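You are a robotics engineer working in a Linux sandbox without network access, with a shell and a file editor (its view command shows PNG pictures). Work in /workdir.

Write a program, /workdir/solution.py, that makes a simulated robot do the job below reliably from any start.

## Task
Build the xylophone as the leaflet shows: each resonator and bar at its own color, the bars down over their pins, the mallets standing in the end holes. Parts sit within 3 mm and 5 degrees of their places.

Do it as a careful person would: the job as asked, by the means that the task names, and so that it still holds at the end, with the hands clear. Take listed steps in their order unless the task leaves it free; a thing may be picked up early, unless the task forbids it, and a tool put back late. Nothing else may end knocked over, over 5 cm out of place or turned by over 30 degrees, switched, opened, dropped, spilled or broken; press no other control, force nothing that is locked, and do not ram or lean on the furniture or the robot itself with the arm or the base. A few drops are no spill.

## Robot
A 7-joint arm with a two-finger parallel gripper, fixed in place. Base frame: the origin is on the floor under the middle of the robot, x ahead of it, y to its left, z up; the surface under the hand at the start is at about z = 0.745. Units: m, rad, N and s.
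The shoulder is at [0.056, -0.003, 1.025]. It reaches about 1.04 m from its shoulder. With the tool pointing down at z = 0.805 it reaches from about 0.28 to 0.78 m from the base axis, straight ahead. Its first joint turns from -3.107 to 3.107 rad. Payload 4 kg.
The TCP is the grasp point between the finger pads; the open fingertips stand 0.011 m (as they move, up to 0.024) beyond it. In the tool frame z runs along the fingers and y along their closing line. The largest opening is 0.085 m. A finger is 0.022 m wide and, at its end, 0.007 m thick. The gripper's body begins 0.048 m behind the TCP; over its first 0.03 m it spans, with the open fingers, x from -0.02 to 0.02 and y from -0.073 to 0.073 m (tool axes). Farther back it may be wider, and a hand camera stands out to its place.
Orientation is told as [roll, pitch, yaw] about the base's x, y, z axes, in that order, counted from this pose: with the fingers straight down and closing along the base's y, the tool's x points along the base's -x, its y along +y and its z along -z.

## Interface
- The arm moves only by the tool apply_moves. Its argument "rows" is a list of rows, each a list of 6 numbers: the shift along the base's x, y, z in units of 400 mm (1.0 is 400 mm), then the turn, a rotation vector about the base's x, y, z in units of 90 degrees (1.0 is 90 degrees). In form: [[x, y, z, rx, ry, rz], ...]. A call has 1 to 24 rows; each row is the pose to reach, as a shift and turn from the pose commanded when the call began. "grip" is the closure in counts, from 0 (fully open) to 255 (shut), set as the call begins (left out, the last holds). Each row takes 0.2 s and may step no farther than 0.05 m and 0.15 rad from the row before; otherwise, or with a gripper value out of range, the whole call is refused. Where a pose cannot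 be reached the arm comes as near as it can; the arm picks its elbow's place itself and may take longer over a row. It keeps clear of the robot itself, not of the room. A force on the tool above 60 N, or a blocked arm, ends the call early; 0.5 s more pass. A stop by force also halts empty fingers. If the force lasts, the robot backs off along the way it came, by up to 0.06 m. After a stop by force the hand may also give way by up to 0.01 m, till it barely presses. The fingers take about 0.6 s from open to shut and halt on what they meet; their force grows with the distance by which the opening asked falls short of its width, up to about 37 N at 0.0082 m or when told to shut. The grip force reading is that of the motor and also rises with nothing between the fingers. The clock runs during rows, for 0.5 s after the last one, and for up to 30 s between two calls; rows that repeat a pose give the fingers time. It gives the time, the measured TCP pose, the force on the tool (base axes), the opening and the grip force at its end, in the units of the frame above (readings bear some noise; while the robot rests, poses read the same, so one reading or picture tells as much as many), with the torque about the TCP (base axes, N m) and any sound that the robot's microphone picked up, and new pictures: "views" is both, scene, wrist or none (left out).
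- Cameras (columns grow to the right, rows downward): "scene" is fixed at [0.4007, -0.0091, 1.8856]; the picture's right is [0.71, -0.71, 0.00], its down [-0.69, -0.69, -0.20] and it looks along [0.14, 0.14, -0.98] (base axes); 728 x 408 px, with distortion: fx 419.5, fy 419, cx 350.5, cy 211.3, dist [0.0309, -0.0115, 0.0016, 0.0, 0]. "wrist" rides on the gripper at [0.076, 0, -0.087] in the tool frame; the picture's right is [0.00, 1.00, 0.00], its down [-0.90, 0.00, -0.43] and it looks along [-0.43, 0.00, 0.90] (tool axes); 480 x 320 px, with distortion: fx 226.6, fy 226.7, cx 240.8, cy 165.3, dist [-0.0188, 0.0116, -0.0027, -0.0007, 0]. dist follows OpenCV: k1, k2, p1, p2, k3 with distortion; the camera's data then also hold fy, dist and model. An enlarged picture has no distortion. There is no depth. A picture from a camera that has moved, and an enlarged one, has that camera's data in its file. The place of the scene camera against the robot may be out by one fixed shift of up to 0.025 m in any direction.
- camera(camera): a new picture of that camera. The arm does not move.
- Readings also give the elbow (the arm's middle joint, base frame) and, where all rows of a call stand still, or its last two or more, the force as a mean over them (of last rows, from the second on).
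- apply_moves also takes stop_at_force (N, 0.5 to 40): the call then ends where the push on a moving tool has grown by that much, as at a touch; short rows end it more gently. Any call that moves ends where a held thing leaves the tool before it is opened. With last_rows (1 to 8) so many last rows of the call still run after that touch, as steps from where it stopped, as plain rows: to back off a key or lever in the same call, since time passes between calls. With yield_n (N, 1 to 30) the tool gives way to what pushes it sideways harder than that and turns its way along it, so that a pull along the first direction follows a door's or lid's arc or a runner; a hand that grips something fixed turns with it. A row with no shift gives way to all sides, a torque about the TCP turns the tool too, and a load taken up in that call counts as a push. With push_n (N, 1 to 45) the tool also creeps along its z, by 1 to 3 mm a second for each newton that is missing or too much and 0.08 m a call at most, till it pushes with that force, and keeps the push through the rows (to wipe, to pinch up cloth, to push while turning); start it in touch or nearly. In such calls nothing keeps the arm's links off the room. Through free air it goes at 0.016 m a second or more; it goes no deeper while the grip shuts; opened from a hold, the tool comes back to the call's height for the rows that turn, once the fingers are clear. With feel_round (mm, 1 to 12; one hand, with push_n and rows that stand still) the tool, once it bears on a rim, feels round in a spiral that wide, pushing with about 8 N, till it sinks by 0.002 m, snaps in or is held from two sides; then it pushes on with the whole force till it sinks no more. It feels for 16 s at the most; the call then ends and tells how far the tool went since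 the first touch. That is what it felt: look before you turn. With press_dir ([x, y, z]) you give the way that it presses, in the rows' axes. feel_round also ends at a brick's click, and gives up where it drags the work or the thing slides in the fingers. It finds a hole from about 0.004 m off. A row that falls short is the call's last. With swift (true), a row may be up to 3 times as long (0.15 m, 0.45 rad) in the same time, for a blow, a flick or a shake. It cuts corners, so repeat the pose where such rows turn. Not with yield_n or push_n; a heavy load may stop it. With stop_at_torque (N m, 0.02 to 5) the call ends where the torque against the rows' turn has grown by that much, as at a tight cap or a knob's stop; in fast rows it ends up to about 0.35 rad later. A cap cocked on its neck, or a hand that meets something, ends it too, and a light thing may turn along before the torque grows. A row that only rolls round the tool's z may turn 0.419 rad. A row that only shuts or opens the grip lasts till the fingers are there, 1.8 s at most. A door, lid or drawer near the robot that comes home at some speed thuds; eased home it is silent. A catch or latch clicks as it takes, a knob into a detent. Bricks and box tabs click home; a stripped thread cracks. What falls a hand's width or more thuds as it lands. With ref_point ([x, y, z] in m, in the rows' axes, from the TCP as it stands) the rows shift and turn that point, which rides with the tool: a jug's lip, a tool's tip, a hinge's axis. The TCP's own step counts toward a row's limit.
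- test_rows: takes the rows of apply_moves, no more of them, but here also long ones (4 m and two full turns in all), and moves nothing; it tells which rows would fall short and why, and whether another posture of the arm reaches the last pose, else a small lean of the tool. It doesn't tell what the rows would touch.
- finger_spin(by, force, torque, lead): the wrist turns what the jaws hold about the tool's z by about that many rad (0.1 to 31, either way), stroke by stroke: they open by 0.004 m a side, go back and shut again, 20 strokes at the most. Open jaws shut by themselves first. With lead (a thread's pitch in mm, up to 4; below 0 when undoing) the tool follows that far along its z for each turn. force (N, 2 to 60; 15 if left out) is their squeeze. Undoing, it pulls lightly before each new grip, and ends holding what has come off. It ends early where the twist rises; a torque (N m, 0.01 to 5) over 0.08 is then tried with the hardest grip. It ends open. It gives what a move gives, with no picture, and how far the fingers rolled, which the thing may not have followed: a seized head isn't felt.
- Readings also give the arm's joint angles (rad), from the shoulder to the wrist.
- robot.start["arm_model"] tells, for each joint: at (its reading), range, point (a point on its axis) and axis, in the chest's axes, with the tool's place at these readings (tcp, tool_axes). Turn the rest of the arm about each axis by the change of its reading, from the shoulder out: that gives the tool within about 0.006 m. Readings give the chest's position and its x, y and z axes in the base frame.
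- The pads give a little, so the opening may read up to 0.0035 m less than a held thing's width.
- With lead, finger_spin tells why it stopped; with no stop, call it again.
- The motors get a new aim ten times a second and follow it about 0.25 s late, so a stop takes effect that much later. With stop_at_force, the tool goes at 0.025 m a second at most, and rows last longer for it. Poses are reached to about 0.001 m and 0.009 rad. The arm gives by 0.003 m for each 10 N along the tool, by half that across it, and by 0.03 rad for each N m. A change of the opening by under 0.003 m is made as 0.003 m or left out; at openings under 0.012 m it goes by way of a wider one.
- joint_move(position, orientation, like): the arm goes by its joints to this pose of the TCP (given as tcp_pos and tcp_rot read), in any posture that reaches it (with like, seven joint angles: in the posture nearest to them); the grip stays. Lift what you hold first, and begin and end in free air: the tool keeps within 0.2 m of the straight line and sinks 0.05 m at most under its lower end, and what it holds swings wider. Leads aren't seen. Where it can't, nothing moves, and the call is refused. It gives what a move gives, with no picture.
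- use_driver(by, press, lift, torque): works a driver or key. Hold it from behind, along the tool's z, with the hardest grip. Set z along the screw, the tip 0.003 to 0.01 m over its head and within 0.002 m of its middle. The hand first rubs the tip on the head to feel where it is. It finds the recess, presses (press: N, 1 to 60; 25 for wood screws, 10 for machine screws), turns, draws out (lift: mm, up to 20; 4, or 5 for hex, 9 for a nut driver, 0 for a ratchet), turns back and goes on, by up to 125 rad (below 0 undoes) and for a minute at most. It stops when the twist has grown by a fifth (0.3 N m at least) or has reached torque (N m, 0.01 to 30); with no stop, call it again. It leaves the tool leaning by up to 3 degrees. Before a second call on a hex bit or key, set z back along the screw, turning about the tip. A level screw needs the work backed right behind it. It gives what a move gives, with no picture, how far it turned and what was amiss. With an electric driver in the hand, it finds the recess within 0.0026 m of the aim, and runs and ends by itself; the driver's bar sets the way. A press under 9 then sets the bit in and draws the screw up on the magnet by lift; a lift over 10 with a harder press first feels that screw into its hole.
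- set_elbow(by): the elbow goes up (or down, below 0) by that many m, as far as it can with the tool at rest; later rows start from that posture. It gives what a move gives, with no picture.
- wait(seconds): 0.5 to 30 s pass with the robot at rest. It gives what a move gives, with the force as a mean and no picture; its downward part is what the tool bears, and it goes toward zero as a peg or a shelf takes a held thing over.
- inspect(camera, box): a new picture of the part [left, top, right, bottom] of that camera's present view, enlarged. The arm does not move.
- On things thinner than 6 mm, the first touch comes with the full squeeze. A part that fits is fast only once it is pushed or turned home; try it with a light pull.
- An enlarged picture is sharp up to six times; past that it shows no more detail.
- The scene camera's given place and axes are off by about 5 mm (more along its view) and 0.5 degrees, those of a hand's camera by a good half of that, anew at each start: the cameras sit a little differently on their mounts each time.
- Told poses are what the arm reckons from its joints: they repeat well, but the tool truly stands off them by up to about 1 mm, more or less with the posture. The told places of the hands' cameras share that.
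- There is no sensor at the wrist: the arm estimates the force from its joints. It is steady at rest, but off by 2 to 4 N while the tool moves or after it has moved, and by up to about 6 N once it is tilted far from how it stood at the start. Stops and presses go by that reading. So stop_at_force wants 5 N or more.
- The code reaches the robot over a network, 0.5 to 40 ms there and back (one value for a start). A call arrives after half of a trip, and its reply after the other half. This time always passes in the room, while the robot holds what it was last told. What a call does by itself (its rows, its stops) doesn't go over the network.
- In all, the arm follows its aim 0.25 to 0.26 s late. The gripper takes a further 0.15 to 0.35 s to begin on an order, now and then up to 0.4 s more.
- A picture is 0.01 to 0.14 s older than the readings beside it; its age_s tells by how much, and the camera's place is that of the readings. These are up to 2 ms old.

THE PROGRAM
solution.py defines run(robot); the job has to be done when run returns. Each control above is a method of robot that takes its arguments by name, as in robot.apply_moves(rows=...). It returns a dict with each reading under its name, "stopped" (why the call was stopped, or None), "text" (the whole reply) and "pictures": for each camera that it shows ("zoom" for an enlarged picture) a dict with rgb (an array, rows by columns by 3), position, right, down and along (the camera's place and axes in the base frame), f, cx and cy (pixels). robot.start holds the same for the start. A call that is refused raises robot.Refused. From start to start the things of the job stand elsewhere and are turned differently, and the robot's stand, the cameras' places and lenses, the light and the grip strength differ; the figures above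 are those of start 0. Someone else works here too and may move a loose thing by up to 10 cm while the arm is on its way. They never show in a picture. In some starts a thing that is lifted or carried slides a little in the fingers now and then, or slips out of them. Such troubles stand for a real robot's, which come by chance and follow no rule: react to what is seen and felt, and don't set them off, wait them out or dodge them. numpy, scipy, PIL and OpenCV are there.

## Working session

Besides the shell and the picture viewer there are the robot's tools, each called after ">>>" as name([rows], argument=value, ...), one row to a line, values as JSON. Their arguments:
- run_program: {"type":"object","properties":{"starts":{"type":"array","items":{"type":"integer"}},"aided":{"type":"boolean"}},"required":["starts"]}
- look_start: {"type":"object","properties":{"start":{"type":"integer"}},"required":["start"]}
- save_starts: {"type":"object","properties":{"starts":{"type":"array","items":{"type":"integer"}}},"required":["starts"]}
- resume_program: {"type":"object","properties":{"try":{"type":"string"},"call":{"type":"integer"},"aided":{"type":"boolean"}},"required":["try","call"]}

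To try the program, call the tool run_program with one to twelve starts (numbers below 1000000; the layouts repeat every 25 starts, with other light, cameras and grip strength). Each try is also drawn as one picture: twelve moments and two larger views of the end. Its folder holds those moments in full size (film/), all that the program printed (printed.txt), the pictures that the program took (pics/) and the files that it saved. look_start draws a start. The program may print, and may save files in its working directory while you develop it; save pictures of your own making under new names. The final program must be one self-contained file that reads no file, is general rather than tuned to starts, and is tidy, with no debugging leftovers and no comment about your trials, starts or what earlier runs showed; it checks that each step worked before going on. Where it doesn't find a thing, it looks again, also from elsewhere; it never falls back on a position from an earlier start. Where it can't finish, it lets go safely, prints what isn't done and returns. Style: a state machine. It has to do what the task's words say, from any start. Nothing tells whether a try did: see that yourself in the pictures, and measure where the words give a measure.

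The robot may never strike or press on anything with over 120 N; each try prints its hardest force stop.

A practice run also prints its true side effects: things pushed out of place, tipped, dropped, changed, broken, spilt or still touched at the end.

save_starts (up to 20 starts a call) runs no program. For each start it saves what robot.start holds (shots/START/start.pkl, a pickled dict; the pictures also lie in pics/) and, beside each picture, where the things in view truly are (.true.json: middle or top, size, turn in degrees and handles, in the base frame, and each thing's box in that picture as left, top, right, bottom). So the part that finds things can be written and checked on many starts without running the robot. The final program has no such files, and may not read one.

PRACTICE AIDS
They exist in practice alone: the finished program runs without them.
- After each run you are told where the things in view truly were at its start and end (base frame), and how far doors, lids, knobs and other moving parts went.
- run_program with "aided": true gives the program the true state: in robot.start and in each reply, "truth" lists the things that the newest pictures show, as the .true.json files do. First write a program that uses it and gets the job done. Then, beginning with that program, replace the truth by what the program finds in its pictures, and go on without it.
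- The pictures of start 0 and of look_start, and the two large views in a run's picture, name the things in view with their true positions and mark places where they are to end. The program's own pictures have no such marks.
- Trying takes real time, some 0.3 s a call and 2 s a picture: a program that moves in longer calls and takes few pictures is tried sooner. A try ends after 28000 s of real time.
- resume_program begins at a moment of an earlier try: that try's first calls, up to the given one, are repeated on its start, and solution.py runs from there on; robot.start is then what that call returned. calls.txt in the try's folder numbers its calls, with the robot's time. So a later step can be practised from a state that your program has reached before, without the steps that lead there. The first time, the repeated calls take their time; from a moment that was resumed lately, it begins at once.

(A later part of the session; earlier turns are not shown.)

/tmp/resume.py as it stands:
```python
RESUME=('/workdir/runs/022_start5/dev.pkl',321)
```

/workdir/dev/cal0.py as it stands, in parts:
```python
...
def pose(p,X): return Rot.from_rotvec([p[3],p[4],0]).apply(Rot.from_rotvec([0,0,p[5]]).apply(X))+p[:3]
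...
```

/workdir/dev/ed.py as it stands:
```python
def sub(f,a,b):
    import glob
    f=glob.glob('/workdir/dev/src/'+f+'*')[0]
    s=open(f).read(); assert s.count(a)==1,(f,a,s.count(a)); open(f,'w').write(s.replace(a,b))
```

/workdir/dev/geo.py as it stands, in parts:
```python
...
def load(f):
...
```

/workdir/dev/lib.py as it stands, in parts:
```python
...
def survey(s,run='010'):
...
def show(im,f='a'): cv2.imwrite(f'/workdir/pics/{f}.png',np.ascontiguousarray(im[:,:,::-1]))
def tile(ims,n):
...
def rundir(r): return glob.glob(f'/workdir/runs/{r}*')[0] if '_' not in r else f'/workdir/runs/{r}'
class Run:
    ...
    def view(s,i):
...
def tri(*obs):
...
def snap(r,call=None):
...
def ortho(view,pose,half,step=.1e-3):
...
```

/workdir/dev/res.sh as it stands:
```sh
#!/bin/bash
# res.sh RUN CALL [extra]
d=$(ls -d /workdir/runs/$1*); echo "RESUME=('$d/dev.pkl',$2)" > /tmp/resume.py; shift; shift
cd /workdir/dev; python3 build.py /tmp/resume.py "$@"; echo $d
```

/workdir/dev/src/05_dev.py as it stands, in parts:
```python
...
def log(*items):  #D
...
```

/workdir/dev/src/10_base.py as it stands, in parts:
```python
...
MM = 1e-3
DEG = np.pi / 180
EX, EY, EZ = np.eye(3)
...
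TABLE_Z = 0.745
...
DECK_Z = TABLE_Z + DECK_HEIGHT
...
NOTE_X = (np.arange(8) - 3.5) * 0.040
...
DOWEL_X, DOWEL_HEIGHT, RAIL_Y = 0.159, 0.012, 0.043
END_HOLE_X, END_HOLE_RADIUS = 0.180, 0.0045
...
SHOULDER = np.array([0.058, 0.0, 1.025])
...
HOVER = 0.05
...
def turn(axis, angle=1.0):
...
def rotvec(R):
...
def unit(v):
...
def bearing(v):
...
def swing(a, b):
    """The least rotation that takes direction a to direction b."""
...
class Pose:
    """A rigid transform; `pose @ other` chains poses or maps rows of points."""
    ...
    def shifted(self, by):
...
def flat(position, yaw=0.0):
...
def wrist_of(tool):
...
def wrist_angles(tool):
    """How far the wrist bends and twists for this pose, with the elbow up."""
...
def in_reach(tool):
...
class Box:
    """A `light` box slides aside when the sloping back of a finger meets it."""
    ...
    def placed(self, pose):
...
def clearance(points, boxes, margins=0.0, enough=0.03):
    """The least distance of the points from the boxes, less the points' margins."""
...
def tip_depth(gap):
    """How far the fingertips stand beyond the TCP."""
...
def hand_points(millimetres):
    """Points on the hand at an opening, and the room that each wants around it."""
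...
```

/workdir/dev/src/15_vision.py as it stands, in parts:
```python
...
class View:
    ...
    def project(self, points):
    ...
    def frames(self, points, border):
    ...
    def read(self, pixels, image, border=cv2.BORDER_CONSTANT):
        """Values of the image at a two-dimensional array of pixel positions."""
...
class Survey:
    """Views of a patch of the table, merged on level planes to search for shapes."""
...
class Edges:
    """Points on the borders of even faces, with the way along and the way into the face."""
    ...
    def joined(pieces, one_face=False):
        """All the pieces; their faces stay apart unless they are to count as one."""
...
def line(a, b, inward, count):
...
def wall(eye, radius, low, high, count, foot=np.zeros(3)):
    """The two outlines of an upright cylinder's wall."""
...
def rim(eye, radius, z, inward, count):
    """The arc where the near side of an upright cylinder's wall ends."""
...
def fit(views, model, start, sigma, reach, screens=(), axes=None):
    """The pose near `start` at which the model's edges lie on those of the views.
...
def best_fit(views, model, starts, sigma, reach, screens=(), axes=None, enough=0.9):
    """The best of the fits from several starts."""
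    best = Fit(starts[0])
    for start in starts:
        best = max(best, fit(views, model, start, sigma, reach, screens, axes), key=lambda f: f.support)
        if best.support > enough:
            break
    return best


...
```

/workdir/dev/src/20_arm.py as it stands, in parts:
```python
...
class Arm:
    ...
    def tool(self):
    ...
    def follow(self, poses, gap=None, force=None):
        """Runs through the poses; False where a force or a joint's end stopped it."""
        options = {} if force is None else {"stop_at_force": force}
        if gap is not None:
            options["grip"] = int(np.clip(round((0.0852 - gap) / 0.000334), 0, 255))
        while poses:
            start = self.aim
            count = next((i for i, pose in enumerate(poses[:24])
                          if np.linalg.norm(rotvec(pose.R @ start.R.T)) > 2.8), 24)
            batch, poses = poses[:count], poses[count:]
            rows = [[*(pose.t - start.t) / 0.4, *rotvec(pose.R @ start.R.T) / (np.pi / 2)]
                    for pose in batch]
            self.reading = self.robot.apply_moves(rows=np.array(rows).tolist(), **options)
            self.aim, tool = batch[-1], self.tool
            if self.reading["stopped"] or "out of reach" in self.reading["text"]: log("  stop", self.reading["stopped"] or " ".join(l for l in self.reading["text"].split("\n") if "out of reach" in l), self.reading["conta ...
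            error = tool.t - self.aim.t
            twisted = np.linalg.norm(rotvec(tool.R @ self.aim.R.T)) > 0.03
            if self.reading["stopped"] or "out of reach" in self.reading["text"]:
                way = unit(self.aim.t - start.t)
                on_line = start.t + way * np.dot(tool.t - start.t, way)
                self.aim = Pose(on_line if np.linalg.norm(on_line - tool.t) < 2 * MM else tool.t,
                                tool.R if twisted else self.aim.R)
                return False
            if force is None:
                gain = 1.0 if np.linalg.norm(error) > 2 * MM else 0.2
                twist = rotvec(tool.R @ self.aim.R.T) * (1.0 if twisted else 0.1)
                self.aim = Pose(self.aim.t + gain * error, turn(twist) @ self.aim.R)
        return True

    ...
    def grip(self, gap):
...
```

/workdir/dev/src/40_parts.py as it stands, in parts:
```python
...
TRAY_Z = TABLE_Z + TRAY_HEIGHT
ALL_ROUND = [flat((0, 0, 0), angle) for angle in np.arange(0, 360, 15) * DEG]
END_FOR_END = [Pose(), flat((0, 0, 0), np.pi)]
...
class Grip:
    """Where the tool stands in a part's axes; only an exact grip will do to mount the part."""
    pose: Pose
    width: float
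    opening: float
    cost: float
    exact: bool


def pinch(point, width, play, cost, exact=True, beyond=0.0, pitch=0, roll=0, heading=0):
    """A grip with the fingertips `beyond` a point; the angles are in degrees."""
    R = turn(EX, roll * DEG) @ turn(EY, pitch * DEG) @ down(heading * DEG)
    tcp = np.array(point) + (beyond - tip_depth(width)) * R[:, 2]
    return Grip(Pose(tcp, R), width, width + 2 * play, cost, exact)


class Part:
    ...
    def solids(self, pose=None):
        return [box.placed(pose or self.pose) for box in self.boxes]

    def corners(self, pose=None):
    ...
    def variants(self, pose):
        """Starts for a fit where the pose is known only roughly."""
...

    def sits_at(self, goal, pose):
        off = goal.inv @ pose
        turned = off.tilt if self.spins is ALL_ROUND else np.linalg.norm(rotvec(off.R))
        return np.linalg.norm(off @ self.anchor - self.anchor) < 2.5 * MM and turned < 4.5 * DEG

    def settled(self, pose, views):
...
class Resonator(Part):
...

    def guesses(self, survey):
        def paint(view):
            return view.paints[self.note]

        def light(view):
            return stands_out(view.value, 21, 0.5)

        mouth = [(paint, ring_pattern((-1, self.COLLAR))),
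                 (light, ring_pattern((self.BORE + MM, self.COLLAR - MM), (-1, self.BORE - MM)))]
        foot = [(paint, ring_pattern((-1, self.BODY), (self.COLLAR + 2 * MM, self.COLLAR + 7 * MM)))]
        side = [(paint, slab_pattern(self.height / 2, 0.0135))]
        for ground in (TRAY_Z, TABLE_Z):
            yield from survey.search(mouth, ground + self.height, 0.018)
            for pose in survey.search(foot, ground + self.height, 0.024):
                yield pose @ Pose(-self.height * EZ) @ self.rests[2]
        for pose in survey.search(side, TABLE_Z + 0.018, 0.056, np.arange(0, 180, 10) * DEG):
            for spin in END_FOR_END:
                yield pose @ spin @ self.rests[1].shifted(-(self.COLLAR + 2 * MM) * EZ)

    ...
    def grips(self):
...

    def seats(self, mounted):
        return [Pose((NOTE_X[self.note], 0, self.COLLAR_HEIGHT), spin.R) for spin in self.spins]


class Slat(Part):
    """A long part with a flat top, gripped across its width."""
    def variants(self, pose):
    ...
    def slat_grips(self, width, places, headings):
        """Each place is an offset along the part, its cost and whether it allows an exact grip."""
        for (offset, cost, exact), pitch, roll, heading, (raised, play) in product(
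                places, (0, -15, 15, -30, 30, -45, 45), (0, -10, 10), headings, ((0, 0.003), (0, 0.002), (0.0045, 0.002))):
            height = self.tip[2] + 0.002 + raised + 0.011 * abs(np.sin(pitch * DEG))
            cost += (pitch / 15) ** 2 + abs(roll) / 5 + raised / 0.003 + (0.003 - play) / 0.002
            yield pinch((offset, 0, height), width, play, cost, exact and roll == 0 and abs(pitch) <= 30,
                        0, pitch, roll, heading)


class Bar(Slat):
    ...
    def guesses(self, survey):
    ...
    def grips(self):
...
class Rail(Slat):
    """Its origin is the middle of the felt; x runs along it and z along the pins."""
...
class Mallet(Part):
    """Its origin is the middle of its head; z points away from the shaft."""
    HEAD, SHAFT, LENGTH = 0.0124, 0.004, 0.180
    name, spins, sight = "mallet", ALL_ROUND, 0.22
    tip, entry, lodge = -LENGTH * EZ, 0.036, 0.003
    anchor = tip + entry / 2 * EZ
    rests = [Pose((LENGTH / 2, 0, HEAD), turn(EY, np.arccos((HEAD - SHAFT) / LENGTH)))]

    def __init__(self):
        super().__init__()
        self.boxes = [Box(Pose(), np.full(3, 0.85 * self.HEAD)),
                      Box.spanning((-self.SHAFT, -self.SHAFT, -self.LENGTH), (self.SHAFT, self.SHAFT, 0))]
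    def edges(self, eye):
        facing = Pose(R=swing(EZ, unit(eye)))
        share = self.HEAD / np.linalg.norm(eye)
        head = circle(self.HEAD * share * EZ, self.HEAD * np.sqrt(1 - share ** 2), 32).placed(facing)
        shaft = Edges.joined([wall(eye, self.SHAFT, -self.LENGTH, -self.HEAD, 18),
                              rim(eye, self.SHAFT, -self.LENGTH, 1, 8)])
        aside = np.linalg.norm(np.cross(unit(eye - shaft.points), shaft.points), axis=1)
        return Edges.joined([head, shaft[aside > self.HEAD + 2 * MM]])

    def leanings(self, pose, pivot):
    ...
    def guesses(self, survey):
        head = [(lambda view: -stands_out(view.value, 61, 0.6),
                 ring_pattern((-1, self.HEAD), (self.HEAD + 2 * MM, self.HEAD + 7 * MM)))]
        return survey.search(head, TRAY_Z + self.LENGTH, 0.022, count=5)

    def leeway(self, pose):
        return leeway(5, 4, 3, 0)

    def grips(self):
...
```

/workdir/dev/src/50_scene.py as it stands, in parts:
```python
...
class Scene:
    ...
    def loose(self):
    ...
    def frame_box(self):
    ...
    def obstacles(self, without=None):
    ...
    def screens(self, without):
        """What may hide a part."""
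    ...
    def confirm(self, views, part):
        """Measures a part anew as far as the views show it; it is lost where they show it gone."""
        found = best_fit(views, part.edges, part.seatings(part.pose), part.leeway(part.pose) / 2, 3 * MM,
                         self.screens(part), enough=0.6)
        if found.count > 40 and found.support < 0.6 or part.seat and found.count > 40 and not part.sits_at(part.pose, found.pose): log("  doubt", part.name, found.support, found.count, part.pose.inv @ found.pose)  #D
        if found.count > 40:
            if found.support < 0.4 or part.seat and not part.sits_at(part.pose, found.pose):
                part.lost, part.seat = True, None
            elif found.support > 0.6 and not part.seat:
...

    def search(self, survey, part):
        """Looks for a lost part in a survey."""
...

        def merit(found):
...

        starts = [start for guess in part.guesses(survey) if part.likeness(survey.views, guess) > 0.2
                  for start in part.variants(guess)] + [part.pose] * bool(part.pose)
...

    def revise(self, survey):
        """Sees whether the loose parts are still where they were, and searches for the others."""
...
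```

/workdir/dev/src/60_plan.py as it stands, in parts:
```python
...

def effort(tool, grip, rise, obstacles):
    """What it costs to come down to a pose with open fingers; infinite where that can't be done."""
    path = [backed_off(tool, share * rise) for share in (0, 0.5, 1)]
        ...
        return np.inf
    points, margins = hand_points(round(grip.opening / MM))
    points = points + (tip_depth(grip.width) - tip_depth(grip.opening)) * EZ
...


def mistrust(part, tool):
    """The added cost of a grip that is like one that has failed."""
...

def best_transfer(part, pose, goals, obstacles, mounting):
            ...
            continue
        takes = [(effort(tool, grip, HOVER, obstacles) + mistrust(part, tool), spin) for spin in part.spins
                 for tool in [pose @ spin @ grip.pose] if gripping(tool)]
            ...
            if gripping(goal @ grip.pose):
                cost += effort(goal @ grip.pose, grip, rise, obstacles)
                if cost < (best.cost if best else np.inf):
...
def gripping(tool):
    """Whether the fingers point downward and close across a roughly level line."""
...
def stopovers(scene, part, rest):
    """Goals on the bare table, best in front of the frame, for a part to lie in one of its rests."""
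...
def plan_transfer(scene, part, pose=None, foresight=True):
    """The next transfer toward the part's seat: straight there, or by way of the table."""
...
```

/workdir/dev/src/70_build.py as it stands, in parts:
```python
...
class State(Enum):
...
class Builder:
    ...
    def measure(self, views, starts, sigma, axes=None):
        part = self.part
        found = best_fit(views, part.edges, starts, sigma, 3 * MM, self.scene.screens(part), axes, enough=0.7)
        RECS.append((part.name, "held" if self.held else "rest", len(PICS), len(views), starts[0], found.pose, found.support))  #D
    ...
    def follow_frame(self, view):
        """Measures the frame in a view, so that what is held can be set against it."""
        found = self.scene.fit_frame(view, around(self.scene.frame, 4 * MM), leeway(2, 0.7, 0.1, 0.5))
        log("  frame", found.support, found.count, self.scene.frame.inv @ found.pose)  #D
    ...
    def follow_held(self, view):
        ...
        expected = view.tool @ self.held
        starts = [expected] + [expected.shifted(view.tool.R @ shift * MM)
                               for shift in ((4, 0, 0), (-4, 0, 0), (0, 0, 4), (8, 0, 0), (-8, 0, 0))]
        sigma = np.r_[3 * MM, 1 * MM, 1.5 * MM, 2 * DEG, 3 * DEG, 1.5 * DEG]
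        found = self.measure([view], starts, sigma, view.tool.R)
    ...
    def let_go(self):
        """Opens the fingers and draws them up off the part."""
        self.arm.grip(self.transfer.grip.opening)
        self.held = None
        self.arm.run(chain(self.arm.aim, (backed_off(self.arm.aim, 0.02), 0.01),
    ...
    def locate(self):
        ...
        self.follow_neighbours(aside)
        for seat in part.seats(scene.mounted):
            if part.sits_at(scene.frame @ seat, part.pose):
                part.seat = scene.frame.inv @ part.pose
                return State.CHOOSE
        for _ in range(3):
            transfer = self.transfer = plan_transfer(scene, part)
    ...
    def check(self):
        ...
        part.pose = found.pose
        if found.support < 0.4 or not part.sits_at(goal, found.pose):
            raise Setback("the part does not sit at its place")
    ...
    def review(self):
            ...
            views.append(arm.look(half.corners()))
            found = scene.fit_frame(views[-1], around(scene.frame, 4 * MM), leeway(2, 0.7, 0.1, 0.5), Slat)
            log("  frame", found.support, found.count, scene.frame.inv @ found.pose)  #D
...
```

View /workdir/pics/a.png

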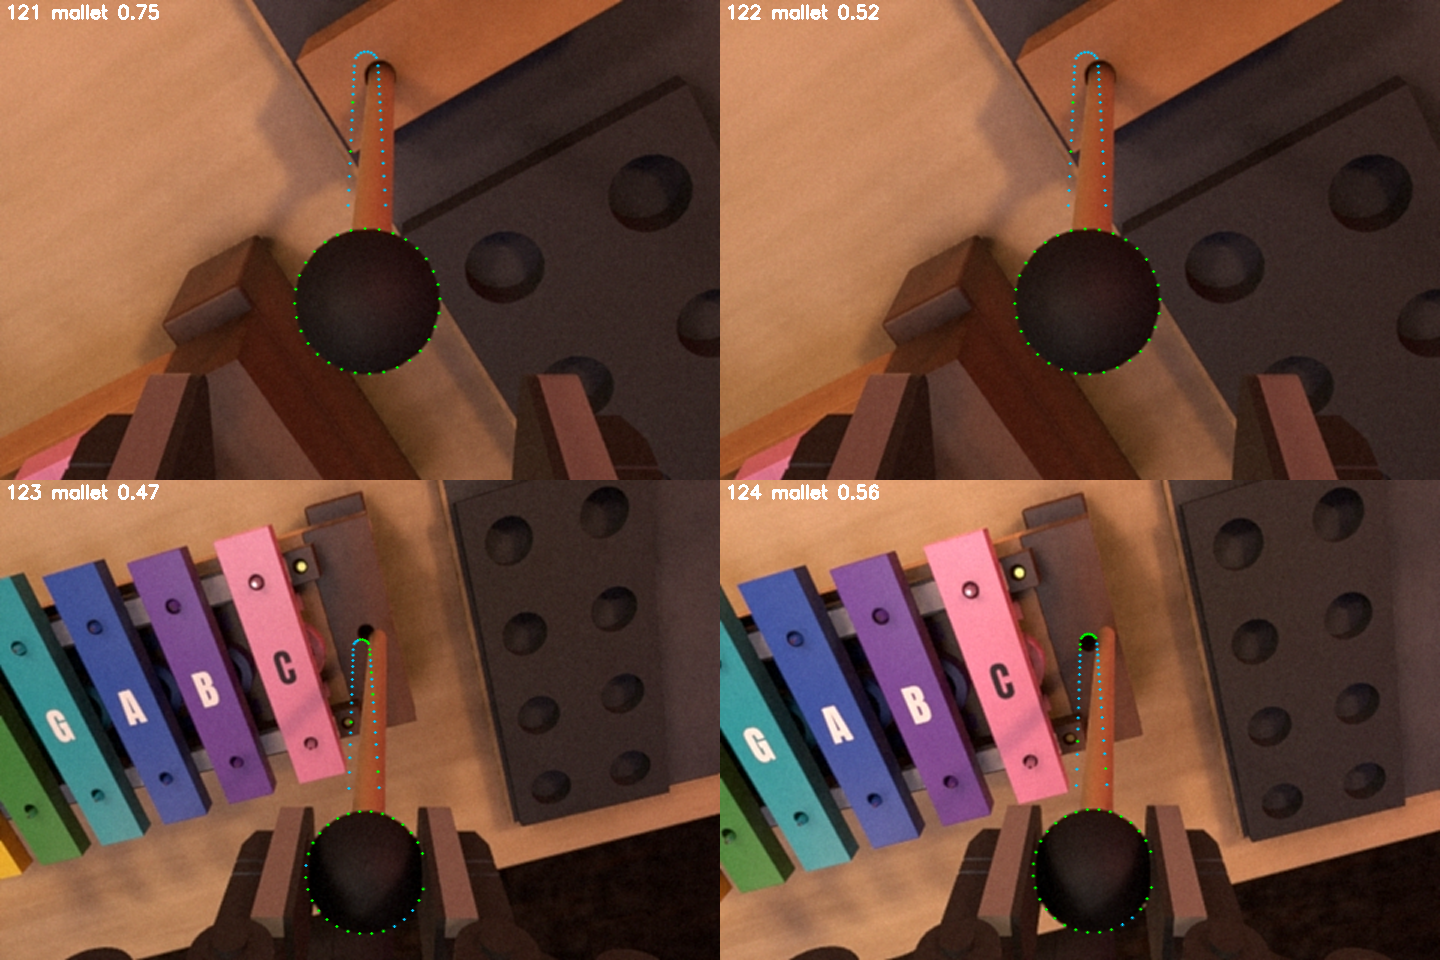

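```bash
cd /workdir/dev && python3 - <<'EOF'
from lib import *
R=Run('028_start104'); n=R.recs[132][2]
ims=[cv2.resize(R.view(j).rgb,(480,320)) for j in range(n,n+9)]
print(n)
show(tile(ims,3))
EOF
```

```text
143
```

View /workdir/pics/a.png

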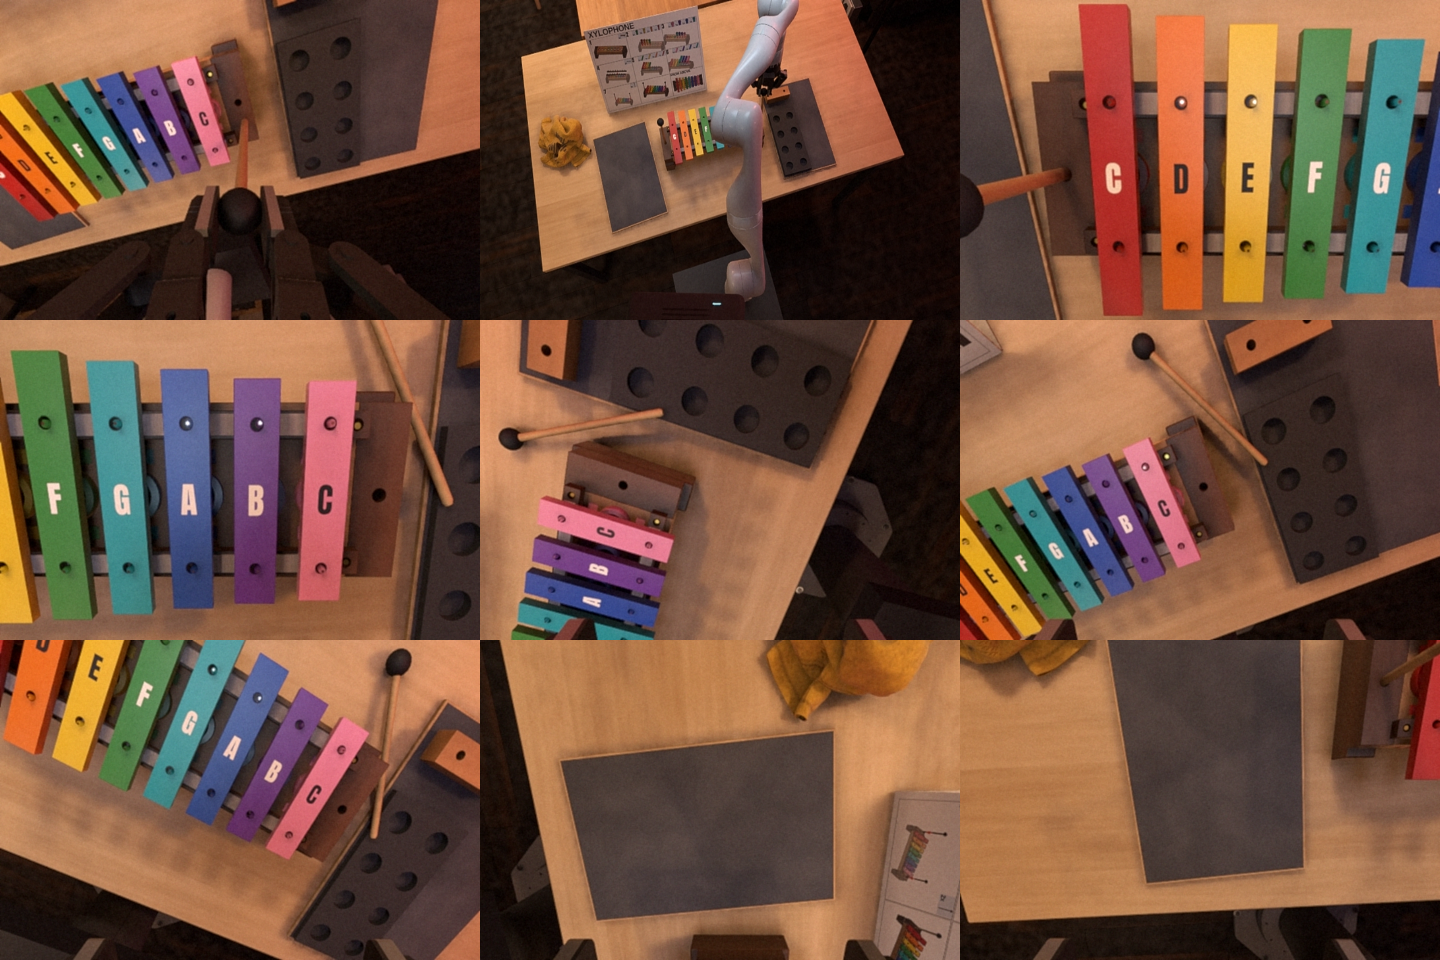

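```bash
cd /workdir/dev && python3 - <<'EOF'
from lib import *
R=Run('028_start104'); V=[R.view(j) for j in (146,147,148,149)]; m=Mallet()
head=tri((V[1],(30,118)),(V[2],(183,27)),(V[3],(399,22))); tip=tri((V[1],(182,93)),(V[2],(307,143)),(V[3],(375,198)))
print(head,tip,np.linalg.norm(head-tip))
P=Pose(head,swing(EZ,unit(head-tip)))
f=fit(V,m.edges,P,np.r_[[3*MM]*3,2*DEG,2*DEG,0],3*MM); log(f.support,f.count,f.pose)
ims=[]
for v in V:
    z=f.pose.R[:,2]; n=unit(v.camera.t-f.pose@m.tip); n=unit(n-z*(n@z))
    G=Pose(f.pose@m.tip,np.column_stack([z,np.cross(n,z),n]))
    im=ortho(v,G,(.015,.009),.05e-3); 
    for k in range(-10,11,2): cv2.line(im,(300+k*20,0),(300+k*20,40 if k else 360),(0,255,0),1)
    ims.append(im)
show(tile(ims,2))
EOF
```

```text
[ 0.68 -0.22  0.76] [ 0.52 -0.29  0.78] 0.1794304639834328
0.81 266 <682.9 -215.7 757.2 y-75.9 t95.1>
```

View /workdir/pics/a.png

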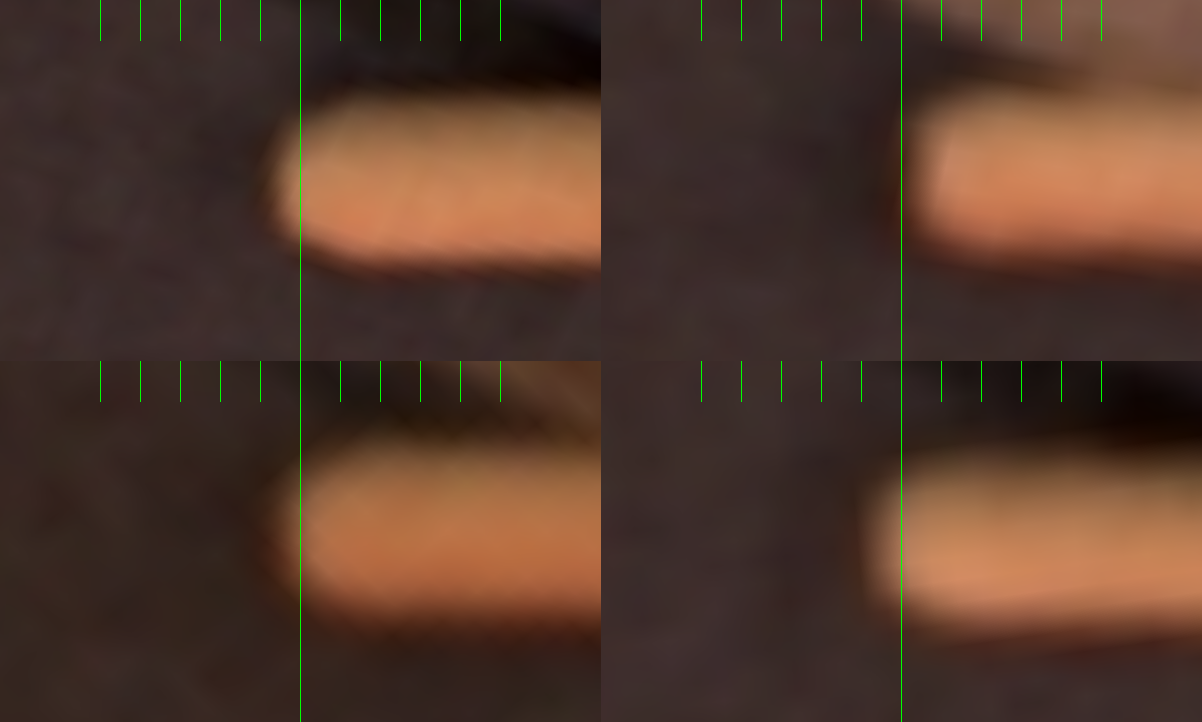

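```bash
cd /workdir/dev && python3 - <<'EOF'
from ed import sub
sub('15','''        best = max(best, fit(views, model, start, sigma, reach, screens, axes), key=lambda f: f.support)
        if best.support > enough:
''','''        found = fit(views, model, start, sigma, reach, screens, axes)
        if found.support > best.support + 0.02:
            best = found
        if best.support > enough:
''')
sub('15','''    """The best of the fits from several starts."""''','''    """The best of the fits from several starts, given with the likeliest first."""''')
sub('40','''    HEAD, SHAFT, LENGTH = 0.0124, 0.004, 0.180
''','''    HEAD, SHAFT, LENGTH, CHAMFER = 0.0124, 0.004, 0.180, 0.0025
''')
sub('40','''        shaft = Edges.joined([wall(eye, self.SHAFT, -self.LENGTH, -self.HEAD, 18),
                              rim(eye, self.SHAFT, -self.LENGTH, 1, 8)])
''','''        end = (rim(eye, self.SHAFT, self.CHAMFER - self.LENGTH, 1, 10) if unit(eye - self.tip)[2] > 0.9
               else rim(eye, self.SHAFT - self.CHAMFER / 2, -self.LENGTH, 1, 10))
        shaft = Edges.joined([wall(eye, self.SHAFT, self.CHAMFER - self.LENGTH, -self.HEAD, 18), end])
''')
sub('40','''        return survey.search(head, TRAY_Z + self.LENGTH, 0.022, count=5)

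    def leeway(self, pose):
        return leeway(5, 4, 3, 0)
''','''        yield from survey.search(head, TRAY_Z + self.LENGTH, 0.022, count=5)
        for z in np.arange(TABLE_Z + self.HEAD, DECK_Z + 0.05, 0.012) if thorough else ():
            for pose in survey.search(head, z, 0.022, count=4):
                yield Pose(pose.t, swing(EZ, -self.shaft_from(pose.t, survey.views)))

    def shaft_from(self, head, views):
        """The direction from a head in which the views show a thin stick most plainly."""
        slopes, headings = np.meshgrid(np.arange(-40, 41, 2.5) * DEG, np.arange(0, 360, 1.5) * DEG)
        ways = np.column_stack([np.cos(slopes.ravel()) * f(headings.ravel()) for f in (np.cos, np.sin)]
                               + [np.sin(slopes.ravel())])
        ways = ways[(head + self.LENGTH * ways)[:, 2] > TABLE_Z - 0.005]
        points = head + ways[:, None] * np.linspace(0.025, 0.97 * self.LENGTH, 12)[:, None]
        score = np.zeros(len(ways))
        for view in views:
            if view.frames(head, 0):
                aside = 1.7 * self.SHAFT * unit(np.cross(ways, view.camera.t - head))[:, None]
                left, middle, right = (view.read(view.project(points + k * aside), view.lab) for k in (-1, 0, 1))
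                score += np.minimum(np.minimum(np.linalg.norm(middle - left, axis=2),
                                               np.linalg.norm(middle - right, axis=2)), 10).mean(axis=1)
        return ways[score.argmax()]

    def leeway(self, pose):
        return leeway(5, 4, 3, 0)

    def settled(self, pose, views):
        return Pose(pose.t, swing(EZ, pose.R[:, 2]) if pose.tilt < 30 * DEG
                    else turn(EZ, bearing(pose.R[:, 2])) @ turn(EY, pose.tilt))
''')
s=open('src/40_parts.py').read().replace('def guesses(self, survey):','def guesses(self, survey, thorough):')
open('src/40_parts.py','w').write(s)
sub('50','''part.guesses(survey)''','''part.guesses(survey, part.pose is not None)''')
# places and seats
sub('40','''    def sits_at(self, goal, pose):
        off = goal.inv @ pose
        turned = off.tilt if self.spins is ALL_ROUND else np.linalg.norm(rotvec(off.R))
        return np.linalg.norm(off @ self.anchor - self.anchor) < 2.5 * MM and turned < 4.5 * DEG
''','''    def sits_at_place(self, seat):
        """Whether a pose in the frame's axes is within the tolerance of a place for this part."""
        for place in self.places():
            off = place.inv @ seat
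            shift = off @ self.anchor - self.anchor
            turned = off.tilt if self.spins is ALL_ROUND else min(
                np.linalg.norm(rotvec((off @ spin).R)) for spin in self.spins)
            if np.hypot(*shift[:2]) < 3 * MM and abs(shift[2]) < 2.5 * MM and turned < 4.5 * DEG:
                return True
        return False

    def seats(self, mounted):
        """The ways to lie at the first of its places that is still free."""
        taken = [part.seat.t for part in mounted if part.name == self.name]
        free = [place for place in self.places() if all(np.linalg.norm(place.t - t) > 0.03 for t in taken)]
        return [free[0] @ spin for spin in self.spins]
''')
sub('40','''    def seats(self, mounted):
        return [Pose((NOTE_X[self.note], 0, self.COLLAR_HEIGHT), spin.R) for spin in self.spins]
''','''    def places(self):
        return [Pose((NOTE_X[self.note], 0, self.COLLAR_HEIGHT))]
''')
sub('40','''    def seats(self, mounted):
        front, back''','''    def places(self):
        return [flat((NOTE_X[self.note], 0, Rail.HEIGHT + self.half[2]), np.pi / 2)]

    def seats(self, mounted):
        """It goes where the pins of the mounted rails stand."""
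        front, back''')
sub('40','''    def seats(self, mounted):
        taken = [np.sign(part.seat.t[1]) for part in mounted if isinstance(part, Rail)]
        return [Pose((0, side * RAIL_Y, self.HEIGHT), spin.R)
                for side in (1, -1) if side not in taken for spin in self.spins]
''','''    def places(self):
        return [Pose((0, side * RAIL_Y, self.HEIGHT)) for side in (1, -1)]
''')
sub('40','''    def seats(self, mounted):
        taken = [np.sign(part.seat.t[0]) for part in mounted if isinstance(part, Mallet)]
        return [Pose((side * END_HOLE_X, 0, self.LENGTH - self.entry), spin.R)
                for side in [side for side in (-1, 1) if side not in taken][:1] for spin in self.spins]
''','''    def places(self):
        return [Pose((side * END_HOLE_X, 0, self.LENGTH - self.entry)) for side in (-1, 1)]
''')
sub('50','''        if found.count > 40 and found.support < 0.6 or part.seat and found.count > 40 and not part.sits_at(part.pose, found.pose): log(''','''        if found.count > 40 and found.support < 0.45 or part.seat and found.count > 40 and not part.sits_at_place(self.frame.inv @ found.pose): log(''')
sub('50','''part.seat and not part.sits_at(part.pose, found.pose):
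                part.lost''','''part.seat and not part.sits_at_place(self.frame.inv @ found.pose):
                part.lost''')
sub('70','''        for seat in part.seats(scene.mounted):
            if part.sits_at(scene.frame @ seat, part.pose):
                part.seat = scene.frame.inv @ part.pose
                return State.CHOOSE
''','''        if part.sits_at_place(scene.frame.inv @ part.pose):
            part.seat = scene.frame.inv @ part.pose
            return State.CHOOSE
''')
sub('70','''not part.sits_at(goal, found.pose):''','''not part.sits_at_place(scene.frame.inv @ found.pose):''')
sub('70','''leeway(2, 0.7, 0.1, 0.5), Slat)''','''leeway(2, 0.7, 0.1, 0.5))''')
sub('70','''self.scene.screens(part), axes, enough=0.7)''','''self.scene.screens(part), axes, enough=0.85)''')
sub('70','''        starts = [expected] + [expected.shifted(view.tool.R @ shift * MM)
                               for shift in ((4, 0, 0), (-4, 0, 0), (0, 0, 4), (8, 0, 0), (-8, 0, 0))]
''','''        pads = view.tool @ Pose(tip_depth(self.arm.gap) * EZ)
        slides = sorted(product((0, -4, 4, -8, 8, -13, 13), (0, 4, 8), (0, -3, 3, -7, 7, -12, 12)),
                        key=np.linalg.norm)
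        starts = [pads @ Pose((x * MM, 0, z * MM), turn(EY, pitch * DEG)) @ pads.inv @ expected
                  for x, z, pitch in slides]
        starts[1:1] = self.part.variants(expected)[1:] * isinstance(self.part, Mallet)
''')
# release
sub('40','''    width: float
    opening: float
''','''    width: float
    opening: float
    release: float
''')
sub('40','''def pinch(point, width, play, cost, exact=True, beyond=0.0, pitch=0, roll=0, heading=0):''','''def pinch(point, width, play, cost, exact=True, beyond=0.0, pitch=0, roll=0, heading=0, slack=None):''')
sub('40','''    return Grip(Pose(tcp, R), width, width + 2 * play, cost, exact)''','''    return Grip(Pose(tcp, R), width, width + 2 * play, width + 2 * (slack or play), cost, exact)''')
sub('40','''((0, 0.003), (0, 0.002), (0.0045, 0.002))):''','''((0, 0.003), (0, 0.002), (0.0048, 0.002))):''')
sub('40','''                        0, pitch, roll, heading)''','''                        0, pitch, roll, heading, 0.0013)''')
sub('40','''        return [box.placed(pose or self.pose) for box in self.boxes]
''','''        return [Box((pose or self.pose) @ box.pose, box.half, box.light and not self.seat) for box in self.boxes]
''')
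sub('60','''def effort(tool, grip, rise, obstacles):
    """What it costs to come down to a pose with open fingers; infinite where that can't be done."""''','''def effort(tool, grip, opening, rise, obstacles):
    """What it costs to come down to a pose with open fingers; infinite where that can't be done."""''')
s=open('src/60_plan.py').read()
a=s.index('def effort'); b=s.index('def mistrust')
s=s[:a]+s[a:b].replace('grip.opening','opening')+s[b:]
s=s.replace('effort(tool, grip, HOVER','effort(tool, grip, grip.opening, HOVER').replace('effort(goal @ grip.pose, grip, ','effort(goal @ grip.pose, grip, grip.release, ')
open('src/60_plan.py','w').write(s)
sub('70','''        self.arm.grip(self.transfer.grip.opening)
        self.held = None''','''        self.arm.grip(self.transfer.grip.release)
        self.held = None''')
sub('20','''self.reading["contact_force"], (tool.t - self.aim.t) / MM)  #D''','''self.reading["contact_force"], (tool.t - self.aim.t) / MM, "" if self.reading["stopped"] else self.reading["text"].split("joint angles:")[1].split("\\n")[0])  #D''')
EOF
python3 - <<'EOF'
import sys; sys.path.insert(0,'/workdir/dev')
from lib import *
R=Run('028_start104'); s=snap('028_start104',440); V=[R.view(j) for j in (147,148,149)]
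t=time.time(); s.revise(Survey(V,Pose((.54,-.22,0)),(.3,.3),[s.frame_box()])); print(time.time()-t)
m=[p for p in s.loose][0]; t=time.time(); tr=plan_transfer(s,m); print(time.time()-t)
if tr: log(tr.cost,tr.grip.pose,tr.goal,tr.seat)
s=snap('028_start104',261) if 0 else None
S=pickle.load(open(R.dir+'/dev.pkl','rb'))['snaps']
for k in S:
    if k!='start' and S[k]['state']=='LOCATE':
        s=snap('028_start104',k); p=s.parts[S[k]['part']]
        if isinstance(p,Slat):
            tr=plan_transfer(s,p); log(k,p.name,tr.cost,tr.grip.pose,tr.grip.opening/MM)
EOF
```

```text
  search mallet 0.84 234 0.84 <682.8 -215.5 757.2 y-76.5 t95.5>
19.473703861236572
0.3631327152252197
169 pin rail 2.82 <69.8 0.0 12.0 y0.0 t165.0> 22.00
185 pin rail 1.85 <76.0 0.0 10.0 y0.0 t180.0> 22.00
205 red bar 2.07 <0.0 0.0 19.1 y0.0 t180.0> 32.00
222 orange bar 5.69 <6.1 0.0 25.9 y0.0 t165.0> 30.00
237 yellow bar 4.26 <6.1 0.0 25.9 y0.0 t165.0> 30.00
253 green bar 5.57 <6.1 0.0 25.9 y0.0 t165.0> 30.00
273 teal bar 5.52 <-25.0 0.0 23.9 y0.0 t180.0> 30.00
289 blue bar 4.60 <-6.1 0.0 25.9 y0.0 t165.0> 30.00
304 purple bar 4.34 <6.1 0.0 25.9 y0.0 t165.0> 30.00
319 pink bar 4.25 <6.1 0.0 25.9 y0.0 t165.0> 30.00
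346 pink bar 5.08 <6.1 0.0 25.9 y0.0 t165.0> 30.00
```

```bash
cd /workdir/dev && sed -i 's/(0.0048, 0.002)/(0.0053, 0.002)/' src/40_parts.py && python3 - <<'EOF'
from lib import *
s=snap('028_start104',440); m=s.loose[0]; m.pose=m.settled(Pose((.6828,-.2155,.7572),swing(EZ,unit(np.array([.163,.072,-.017])))),[]); m.lost=False
G=stopovers(s,m,m.rests[0]); print(len(G)); O=s.obstacles(m)
for g in m.grips():
    e=[effort(m.pose@sp@g.pose,g,g.opening,HOVER,O) for sp in m.spins if gripping(m.pose@sp@g.pose)]
    e2=[min([effort(goal@sp@g.pose,g,g.opening,HOVER,O) for sp in m.spins if gripping(goal@sp@g.pose)],default=99) for _,goal,_ in G]
    e3=[effort(s.frame@st@g.pose,g,g.opening,.06,O) for st in m.seats(s.mounted)]
    log(g.pose,min(e,default=99),min(e2,default=99),min(e3))
pts,mg=hand_points(41); g=list(m.grips())[4]
for sp in m.spins:
    T=m.pose@sp@g.pose
    if gripping(T): print(in_reach(T),[round(clearance(T@pts,[b],mg),4) for b in O[:8]])
EOF
```

```text
24
<0.0 0.0 13.7 y0.0 t180.0> 99 99 0.00
<-2.8 0.0 13.4 y0.0 t168.0> 99 99 0.01
<-5.6 0.0 12.5 y0.0 t156.0> inf inf 0.02
<-11.3 0.0 16.1 y0.0 t145.0> inf inf 0.07
<-15.7 0.0 0.0 y0.0 t90.0> 0.16 0.53 2.00
<0.0 0.0 13.7 y0.0 t180.0> 99 99 0.00
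<2.8 0.0 13.4 y0.0 t168.0> 99 99 0.00
<5.6 0.0 12.5 y0.0 t156.0> inf inf 0.10
<11.3 0.0 16.1 y0.0 t145.0> inf inf 0.26
<15.7 0.0 0.0 y0.0 t90.0> 1.96 0.19 0.00
True [np.float64(0.0049), np.float64(0.03), 0.03, np.float64(0.03), np.float64(0.03), 0.03, np.float64(0.03), 0.03]
False [np.float64(-0.002), np.float64(0.03), 0.03, np.float64(0.0272), 0.03, np.float64(0.03), np.float64(0.03), 0.03]
False [np.float64(-0.0081), 0.03, 0.03, np.float64(0.0178), 0.03, np.float64(0.03), np.float64(0.03), 0.03]
True [np.float64(-0.0081), np.float64(0.0037), 0.03, np.float64(0.03), np.float64(0.0142), 0.03, np.float64(0.03), 0.03]
True [np.float64(-0.002), np.float64(0.0164), 0.03, np.float64(0.03), np.float64(0.0261), 0.03, np.float64(0.03), 0.03]
```

```bash
cd /workdir/dev && python3 - <<'EOF'
from lib import *
s=snap('028_start104',440); m=s.loose[0]; m.pose=m.settled(Pose((.6828,-.2155,.7572),swing(EZ,unit(np.array([.163,.072,-.017])))),[]); m.lost=False
G=stopovers(s,m,m.rests[0]); O=s.obstacles(m)
pts,mg=hand_points(41)
for _,goal,_ in G[::2]:
  for g in [list(m.grips())[3]]:
    for sp in END_FOR_END:
        T=goal@sp@g.pose; log(goal,in_reach(T),np.array(wrist_angles(T))/DEG,np.linalg.norm(wrist_of(T)-SHOULDER),T.R[2,0],np.array([clearance(T@pts,[b],mg)*1e3 for b in O[:5]]))
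EOF
```

```text
<371.4 -120.8 757.4 y-92.9 t87.3> True [71.5, -16.3] 0.49 -0.79 [-20.6, 30.0, 30.0, -9.9, 30.0]
<371.4 -120.8 757.4 y-92.9 t87.3> False [136.1, 162.1] 0.67 0.85 [-232.2, 30.0, 30.0, -17.2, 30.0]
<424.9 44.6 757.4 y57.1 t87.3> True [86.6, 17.8] 0.58 -0.79 [-20.6, -41.8, -9.9, 30.0, 30.0]
<424.9 44.6 757.4 y57.1 t87.3> False [155.9, -109.3] 0.74 0.85 [-232.2, -30.0, -17.2, 30.0, 30.0]
<335.0 49.2 757.4 y117.1 t87.3> True [50.6, -3.5] 0.33 -0.79 [-20.6, 30.0, 30.0, 30.0, 30.0]
<335.0 49.2 757.4 y117.1 t87.3> False [114.8, 169.4] 0.55 0.85 [-232.2, 30.0, 23.3, 30.0, 30.0]
<373.9 -70.9 757.4 y-92.9 t87.3> True [65.9, -14.0] 0.45 -0.79 [-20.6, 30.0, 30.0, 21.5, 30.0]
<373.9 -70.9 757.4 y-92.9 t87.3> False [130.3, 169.5] 0.64 0.85 [-232.2, 30.0, 30.0, -10.8, 30.0]
<427.4 94.6 757.4 y57.1 t87.3> True [91.9, 17.0] 0.60 -0.79 [-20.6, -37.6, -18.0, 30.0, 30.0]
<427.4 94.6 757.4 y57.1 t87.3> False [159.2, -106.4] 0.76 0.85 [-232.2, -5.2, -17.5, 30.0, 30.0]
<368.9 -170.7 757.4 y-92.9 t87.3> True [77.5, -18.2] 0.53 -0.79 [-20.6, 30.0, 30.0, -18.0, 30.0]
<368.9 -170.7 757.4 y-92.9 t87.3> False [143.0, 151.4] 0.70 0.85 [-232.2, 30.0, 30.0, -17.5, 30.0]
<422.4 -5.3 757.4 y57.1 t87.3> True [82.0, 18.5] 0.55 -0.79 [-20.6, -49.1, 29.3, 30.0, 30.0]
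<422.4 -5.3 757.4 y57.1 t87.3> False [148.7, -140.2] 0.72 0.85 [-232.2, -44.4, -10.8, 30.0, 30.0]
<332.5 -0.7 757.4 y117.1 t87.3> True [47.3, -14.5] 0.29 -0.79 [-20.6, 30.0, 30.0, 30.0, 30.0]
<332.5 -0.7 757.4 y117.1 t87.3> False [110.6, 162.2] 0.53 0.85 [-232.2, 30.0, 30.0, 30.0, 30.0]
<429.8 -55.8 757.4 y57.1 t87.3> True [79.1, 20.3] 0.54 -0.79 [-20.6, -50.3, 30.0, 30.0, 30.0]
<429.8 -55.8 757.4 y57.1 t87.3> False [144.3, -144.2] 0.71 0.85 [-232.2, -48.9, 17.2, 30.0, 30.0]
<339.9 -51.2 757.4 y117.1 t87.3> False [47.8, -26.2] 0.25 -0.79 [-20.6, 30.0, 30.0, 30.0, 30.0]
<339.9 -51.2 757.4 y117.1 t87.3> True [109.0, 155.0] 0.51 0.85 [-232.2, 30.0, 30.0, 30.0, 30.0]
<406.4 -22.5 757.4 y-92.9 t87.3> True [63.3, -14.7] 0.44 -0.79 [-20.6, 5.8, 30.0, 30.0, 30.0]
<406.4 -22.5 757.4 y-92.9 t87.3> False [127.8, 170.9] 0.63 0.85 [-232.2, 5.7, 30.0, 9.8, 30.0]
<421.3 -123.3 757.4 y-92.9 t87.3> True [74.9, -21.1] 0.52 -0.79 [-20.6, -14.2, 30.0, -9.9, 30.0]
<421.3 -123.3 757.4 y-92.9 t87.3> False [139.1, 150.7] 0.69 0.85 [-232.2, -6.3, 30.0, -17.2, 30.0]
```

```bash
cd /workdir/dev && python3 - <<'EOF'
from ed import sub
sub('40','''        for side in (-1, 1):
            for pitch in (0, 12, 24):
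                yield pinch(0 * EZ, 2 * self.HEAD, 0.008, (pitch / 12) ** 2, True, 0.010, pitch * side)
            yield pinch(0 * EZ, 2 * self.HEAD, 0.008, 8, True, 0.004, 35 * side)
            yield pinch(0 * EZ, 2 * self.HEAD, 0.008, 2, False, 0.008, 90 * side)
''','''        """At the pitches of the exact grips, the camera sees the tip past the head."""
        for pitch, beyond, cost in ((0, 10, 0), (12, 10, 1), (-12, 10, 2), (24, 10, 4), (35, 4, 8), (-57, 6, 9)):
            yield pinch(0 * EZ, 2 * self.HEAD, 0.008, cost, True, beyond * MM, pitch)
        for pitch in (-90, 90):
            yield pinch(0 * EZ, 2 * self.HEAD, 0.008, 2, False, 0.008, pitch)
''')
EOF
python3 - <<'EOF'
from lib import *
s=snap('028_start104',440); m=s.loose[0]; m.pose=m.settled(Pose((.6828,-.2155,.7572),swing(EZ,unit(np.array([.163,.072,-.017])))),[]); m.lost=False
G=stopovers(s,m,m.rests[0]); print(len(G)); O=s.obstacles(m)
for g in list(m.grips())[4:6]:
    e=[effort(m.pose@sp@g.pose,g,g.opening,HOVER,O) for sp in m.spins if gripping(m.pose@sp@g.pose)]
    e2=[min([effort(goal@sp@g.pose,g,g.opening,HOVER,O) for sp in m.spins if gripping(goal@sp@g.pose)],default=99) for _,goal,_ in G]
    e3=[effort(s.frame@st@g.pose,g,g.opening,.06,O) for st in m.seats(s.mounted)]
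    log(g.pose,min(e,default=99),np.array(e2),np.array(e3))
t=time.time(); tr=plan_transfer(s,m); print(time.time()-t)
if tr: log(tr.cost,tr.grip.pose,tr.goal,tr.seat)
print([ (j['range']) for j in pickle.load(open(rundir('028_start104')+'/dev.pkl','rb'))['snaps']['start']['arm_model']['joints']])
EOF
```

```text
24
<11.3 0.0 16.1 y0.0 t145.0> inf [inf, inf, inf, inf, inf, inf, inf, inf, inf, inf, inf, inf, inf, inf, inf, inf, inf, inf, inf, inf, inf, inf, inf, inf] [0.3, inf, inf, inf, inf, inf, inf, inf, inf, 0.3, 0.3, 0.4, 0.5, 0.7, 0.9, 1.3, 2.2, inf, 1.3, 0.9, 0.7, 0.6, 0.4, 0.4]
<-14.8 0.0 9.6 y0.0 t123.0> inf [0.7, inf, inf, 0.7, 0.7, 0.7, 0.7, inf, inf, inf, 0.7, inf, inf, 0.7, inf, inf, inf, 0.7, inf, 0.7, inf, inf, inf, inf] [1.7, 1.7, 1.8, 2.1, inf, inf, 2.2, 1.9, 1.7, 1.7, 1.6, 1.6, inf, inf, inf, inf, inf, inf, inf, inf, inf, inf, 1.6, 1.6]
0.07282614707946777
3.03 <-15.7 0.0 0.0 y0.0 t90.0> <371.4 -120.8 757.4 y-92.9 t87.3> NoneTraceback (most recent call last):
  File "<stdin>", line 11, in <module>
KeyError: 'joints'
```

```bash
cd /workdir/dev && python3 - <<'EOF'
from ed import sub
sub('40','''        return self.leanings(pose, 0 * EZ)
''','''        return self.leanings(pose, 0 * EZ) if pose.tilt < 10 * DEG else [pose]
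''')
sub('70','''        starts[1:1] = self.part.variants(expected)[1:] * isinstance(self.part, Mallet)
''','''        if isinstance(self.part, Mallet):
            starts[:1] = self.part.leanings(expected, 0 * EZ)
''')
EOF
./res.sh 028_start104 440
```

```text
1945 lines
/workdir/runs/028_start104
```

>>> resume_program(try="028_start104", call=440)

```text
start 104: the program ran to its end; ended at 915 s after 129 calls; force stops 0; side effects: none; picture: runs/029_start104/film.png
truly, at the start (base frame, m): xylophone frame middle [0.546, -0.04, 0.793], turned -93.0 degrees; red resonator middle [0.489, -0.366, 0.795], turned -92.0 degrees; red xylophone bar middle [0.496, 0.307, 0.761], turned 3.0 degrees; orange resonator middle [0.399, -0.254, 0.781], turned -122.0 degrees; orange xylophone bar middle [0.622, 0.305, 0.761], turned 3.0 degrees; yellow resonator middle [0.547, -0.368, 0.787], turned -92.0 degrees; yellow xylophone bar middle [0.36, 0.208, 0.761], turned -6.0 degrees; green resonator middle [0.375, -0.307, 0.785], turned -92.0 degrees; green xylophone bar middle [0.579, 0.311, 0.761], turned 3.0 degrees; teal resonator middle [0.431, -0.365, 0.781], turned -92.0 degrees; teal xylophone bar middle [0.454, 0.296, 0.761], turned 3.0 degrees; blue resonator middle [0.549, -0.312, 0.778], turned -92.0 degrees; blue xylophone bar middle [0.663, 0.315, 0.761], turned 3.0 degrees; purple resonator middle [0.373, -0.363, 0.776], turned -92.0 degrees; purple xylophone bar middle [0.538, 0.301, 0.761], turned 3.0 degrees; pink resonator middle [0.491, -0.31, 0.774], turned -92.0 degrees
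truly, at the end (base frame, m): xylophone frame middle [0.546, -0.04, 0.793], turned -93.0 degrees; red resonator middle [0.554, 0.1, 0.801], turned -34.0 degrees; red xylophone bar middle [0.554, 0.102, 0.853], turned -93.0 degrees; orange resonator middle [0.552, 0.061, 0.805], turned -36.0 degrees; orange xylophone bar middle [0.551, 0.062, 0.853], turned -93.0 degrees; yellow resonator middle [0.55, 0.021, 0.809], turned -4.0 degrees; yellow xylophone bar middle [0.55, 0.022, 0.853], turned -93.0 degrees; green resonator middle [0.548, -0.018, 0.811], turned -4.0 degrees; green xylophone bar middle [0.548, -0.018, 0.853], turned -93.0 degrees; teal resonator middle [0.546, -0.06, 0.815], turned -93.0 degrees; teal xylophone bar middle [0.546, -0.057, 0.853], turned -93.0 degrees; blue resonator middle [0.544, -0.101, 0.818], turned -5.0 degrees; blue xylophone bar middle [0.544, -0.097, 0.853], turned -93.0 degrees; purple resonator middle [0.541, -0.141, 0.82], turned -109.0 degrees; purple xylophone bar middle [0.541, -0.137, 0.853], turned -93.0 degrees; pink resonator middle [0.539, -0.18, 0.821], turned -126.0 degrees
Not mounted: mallet
```

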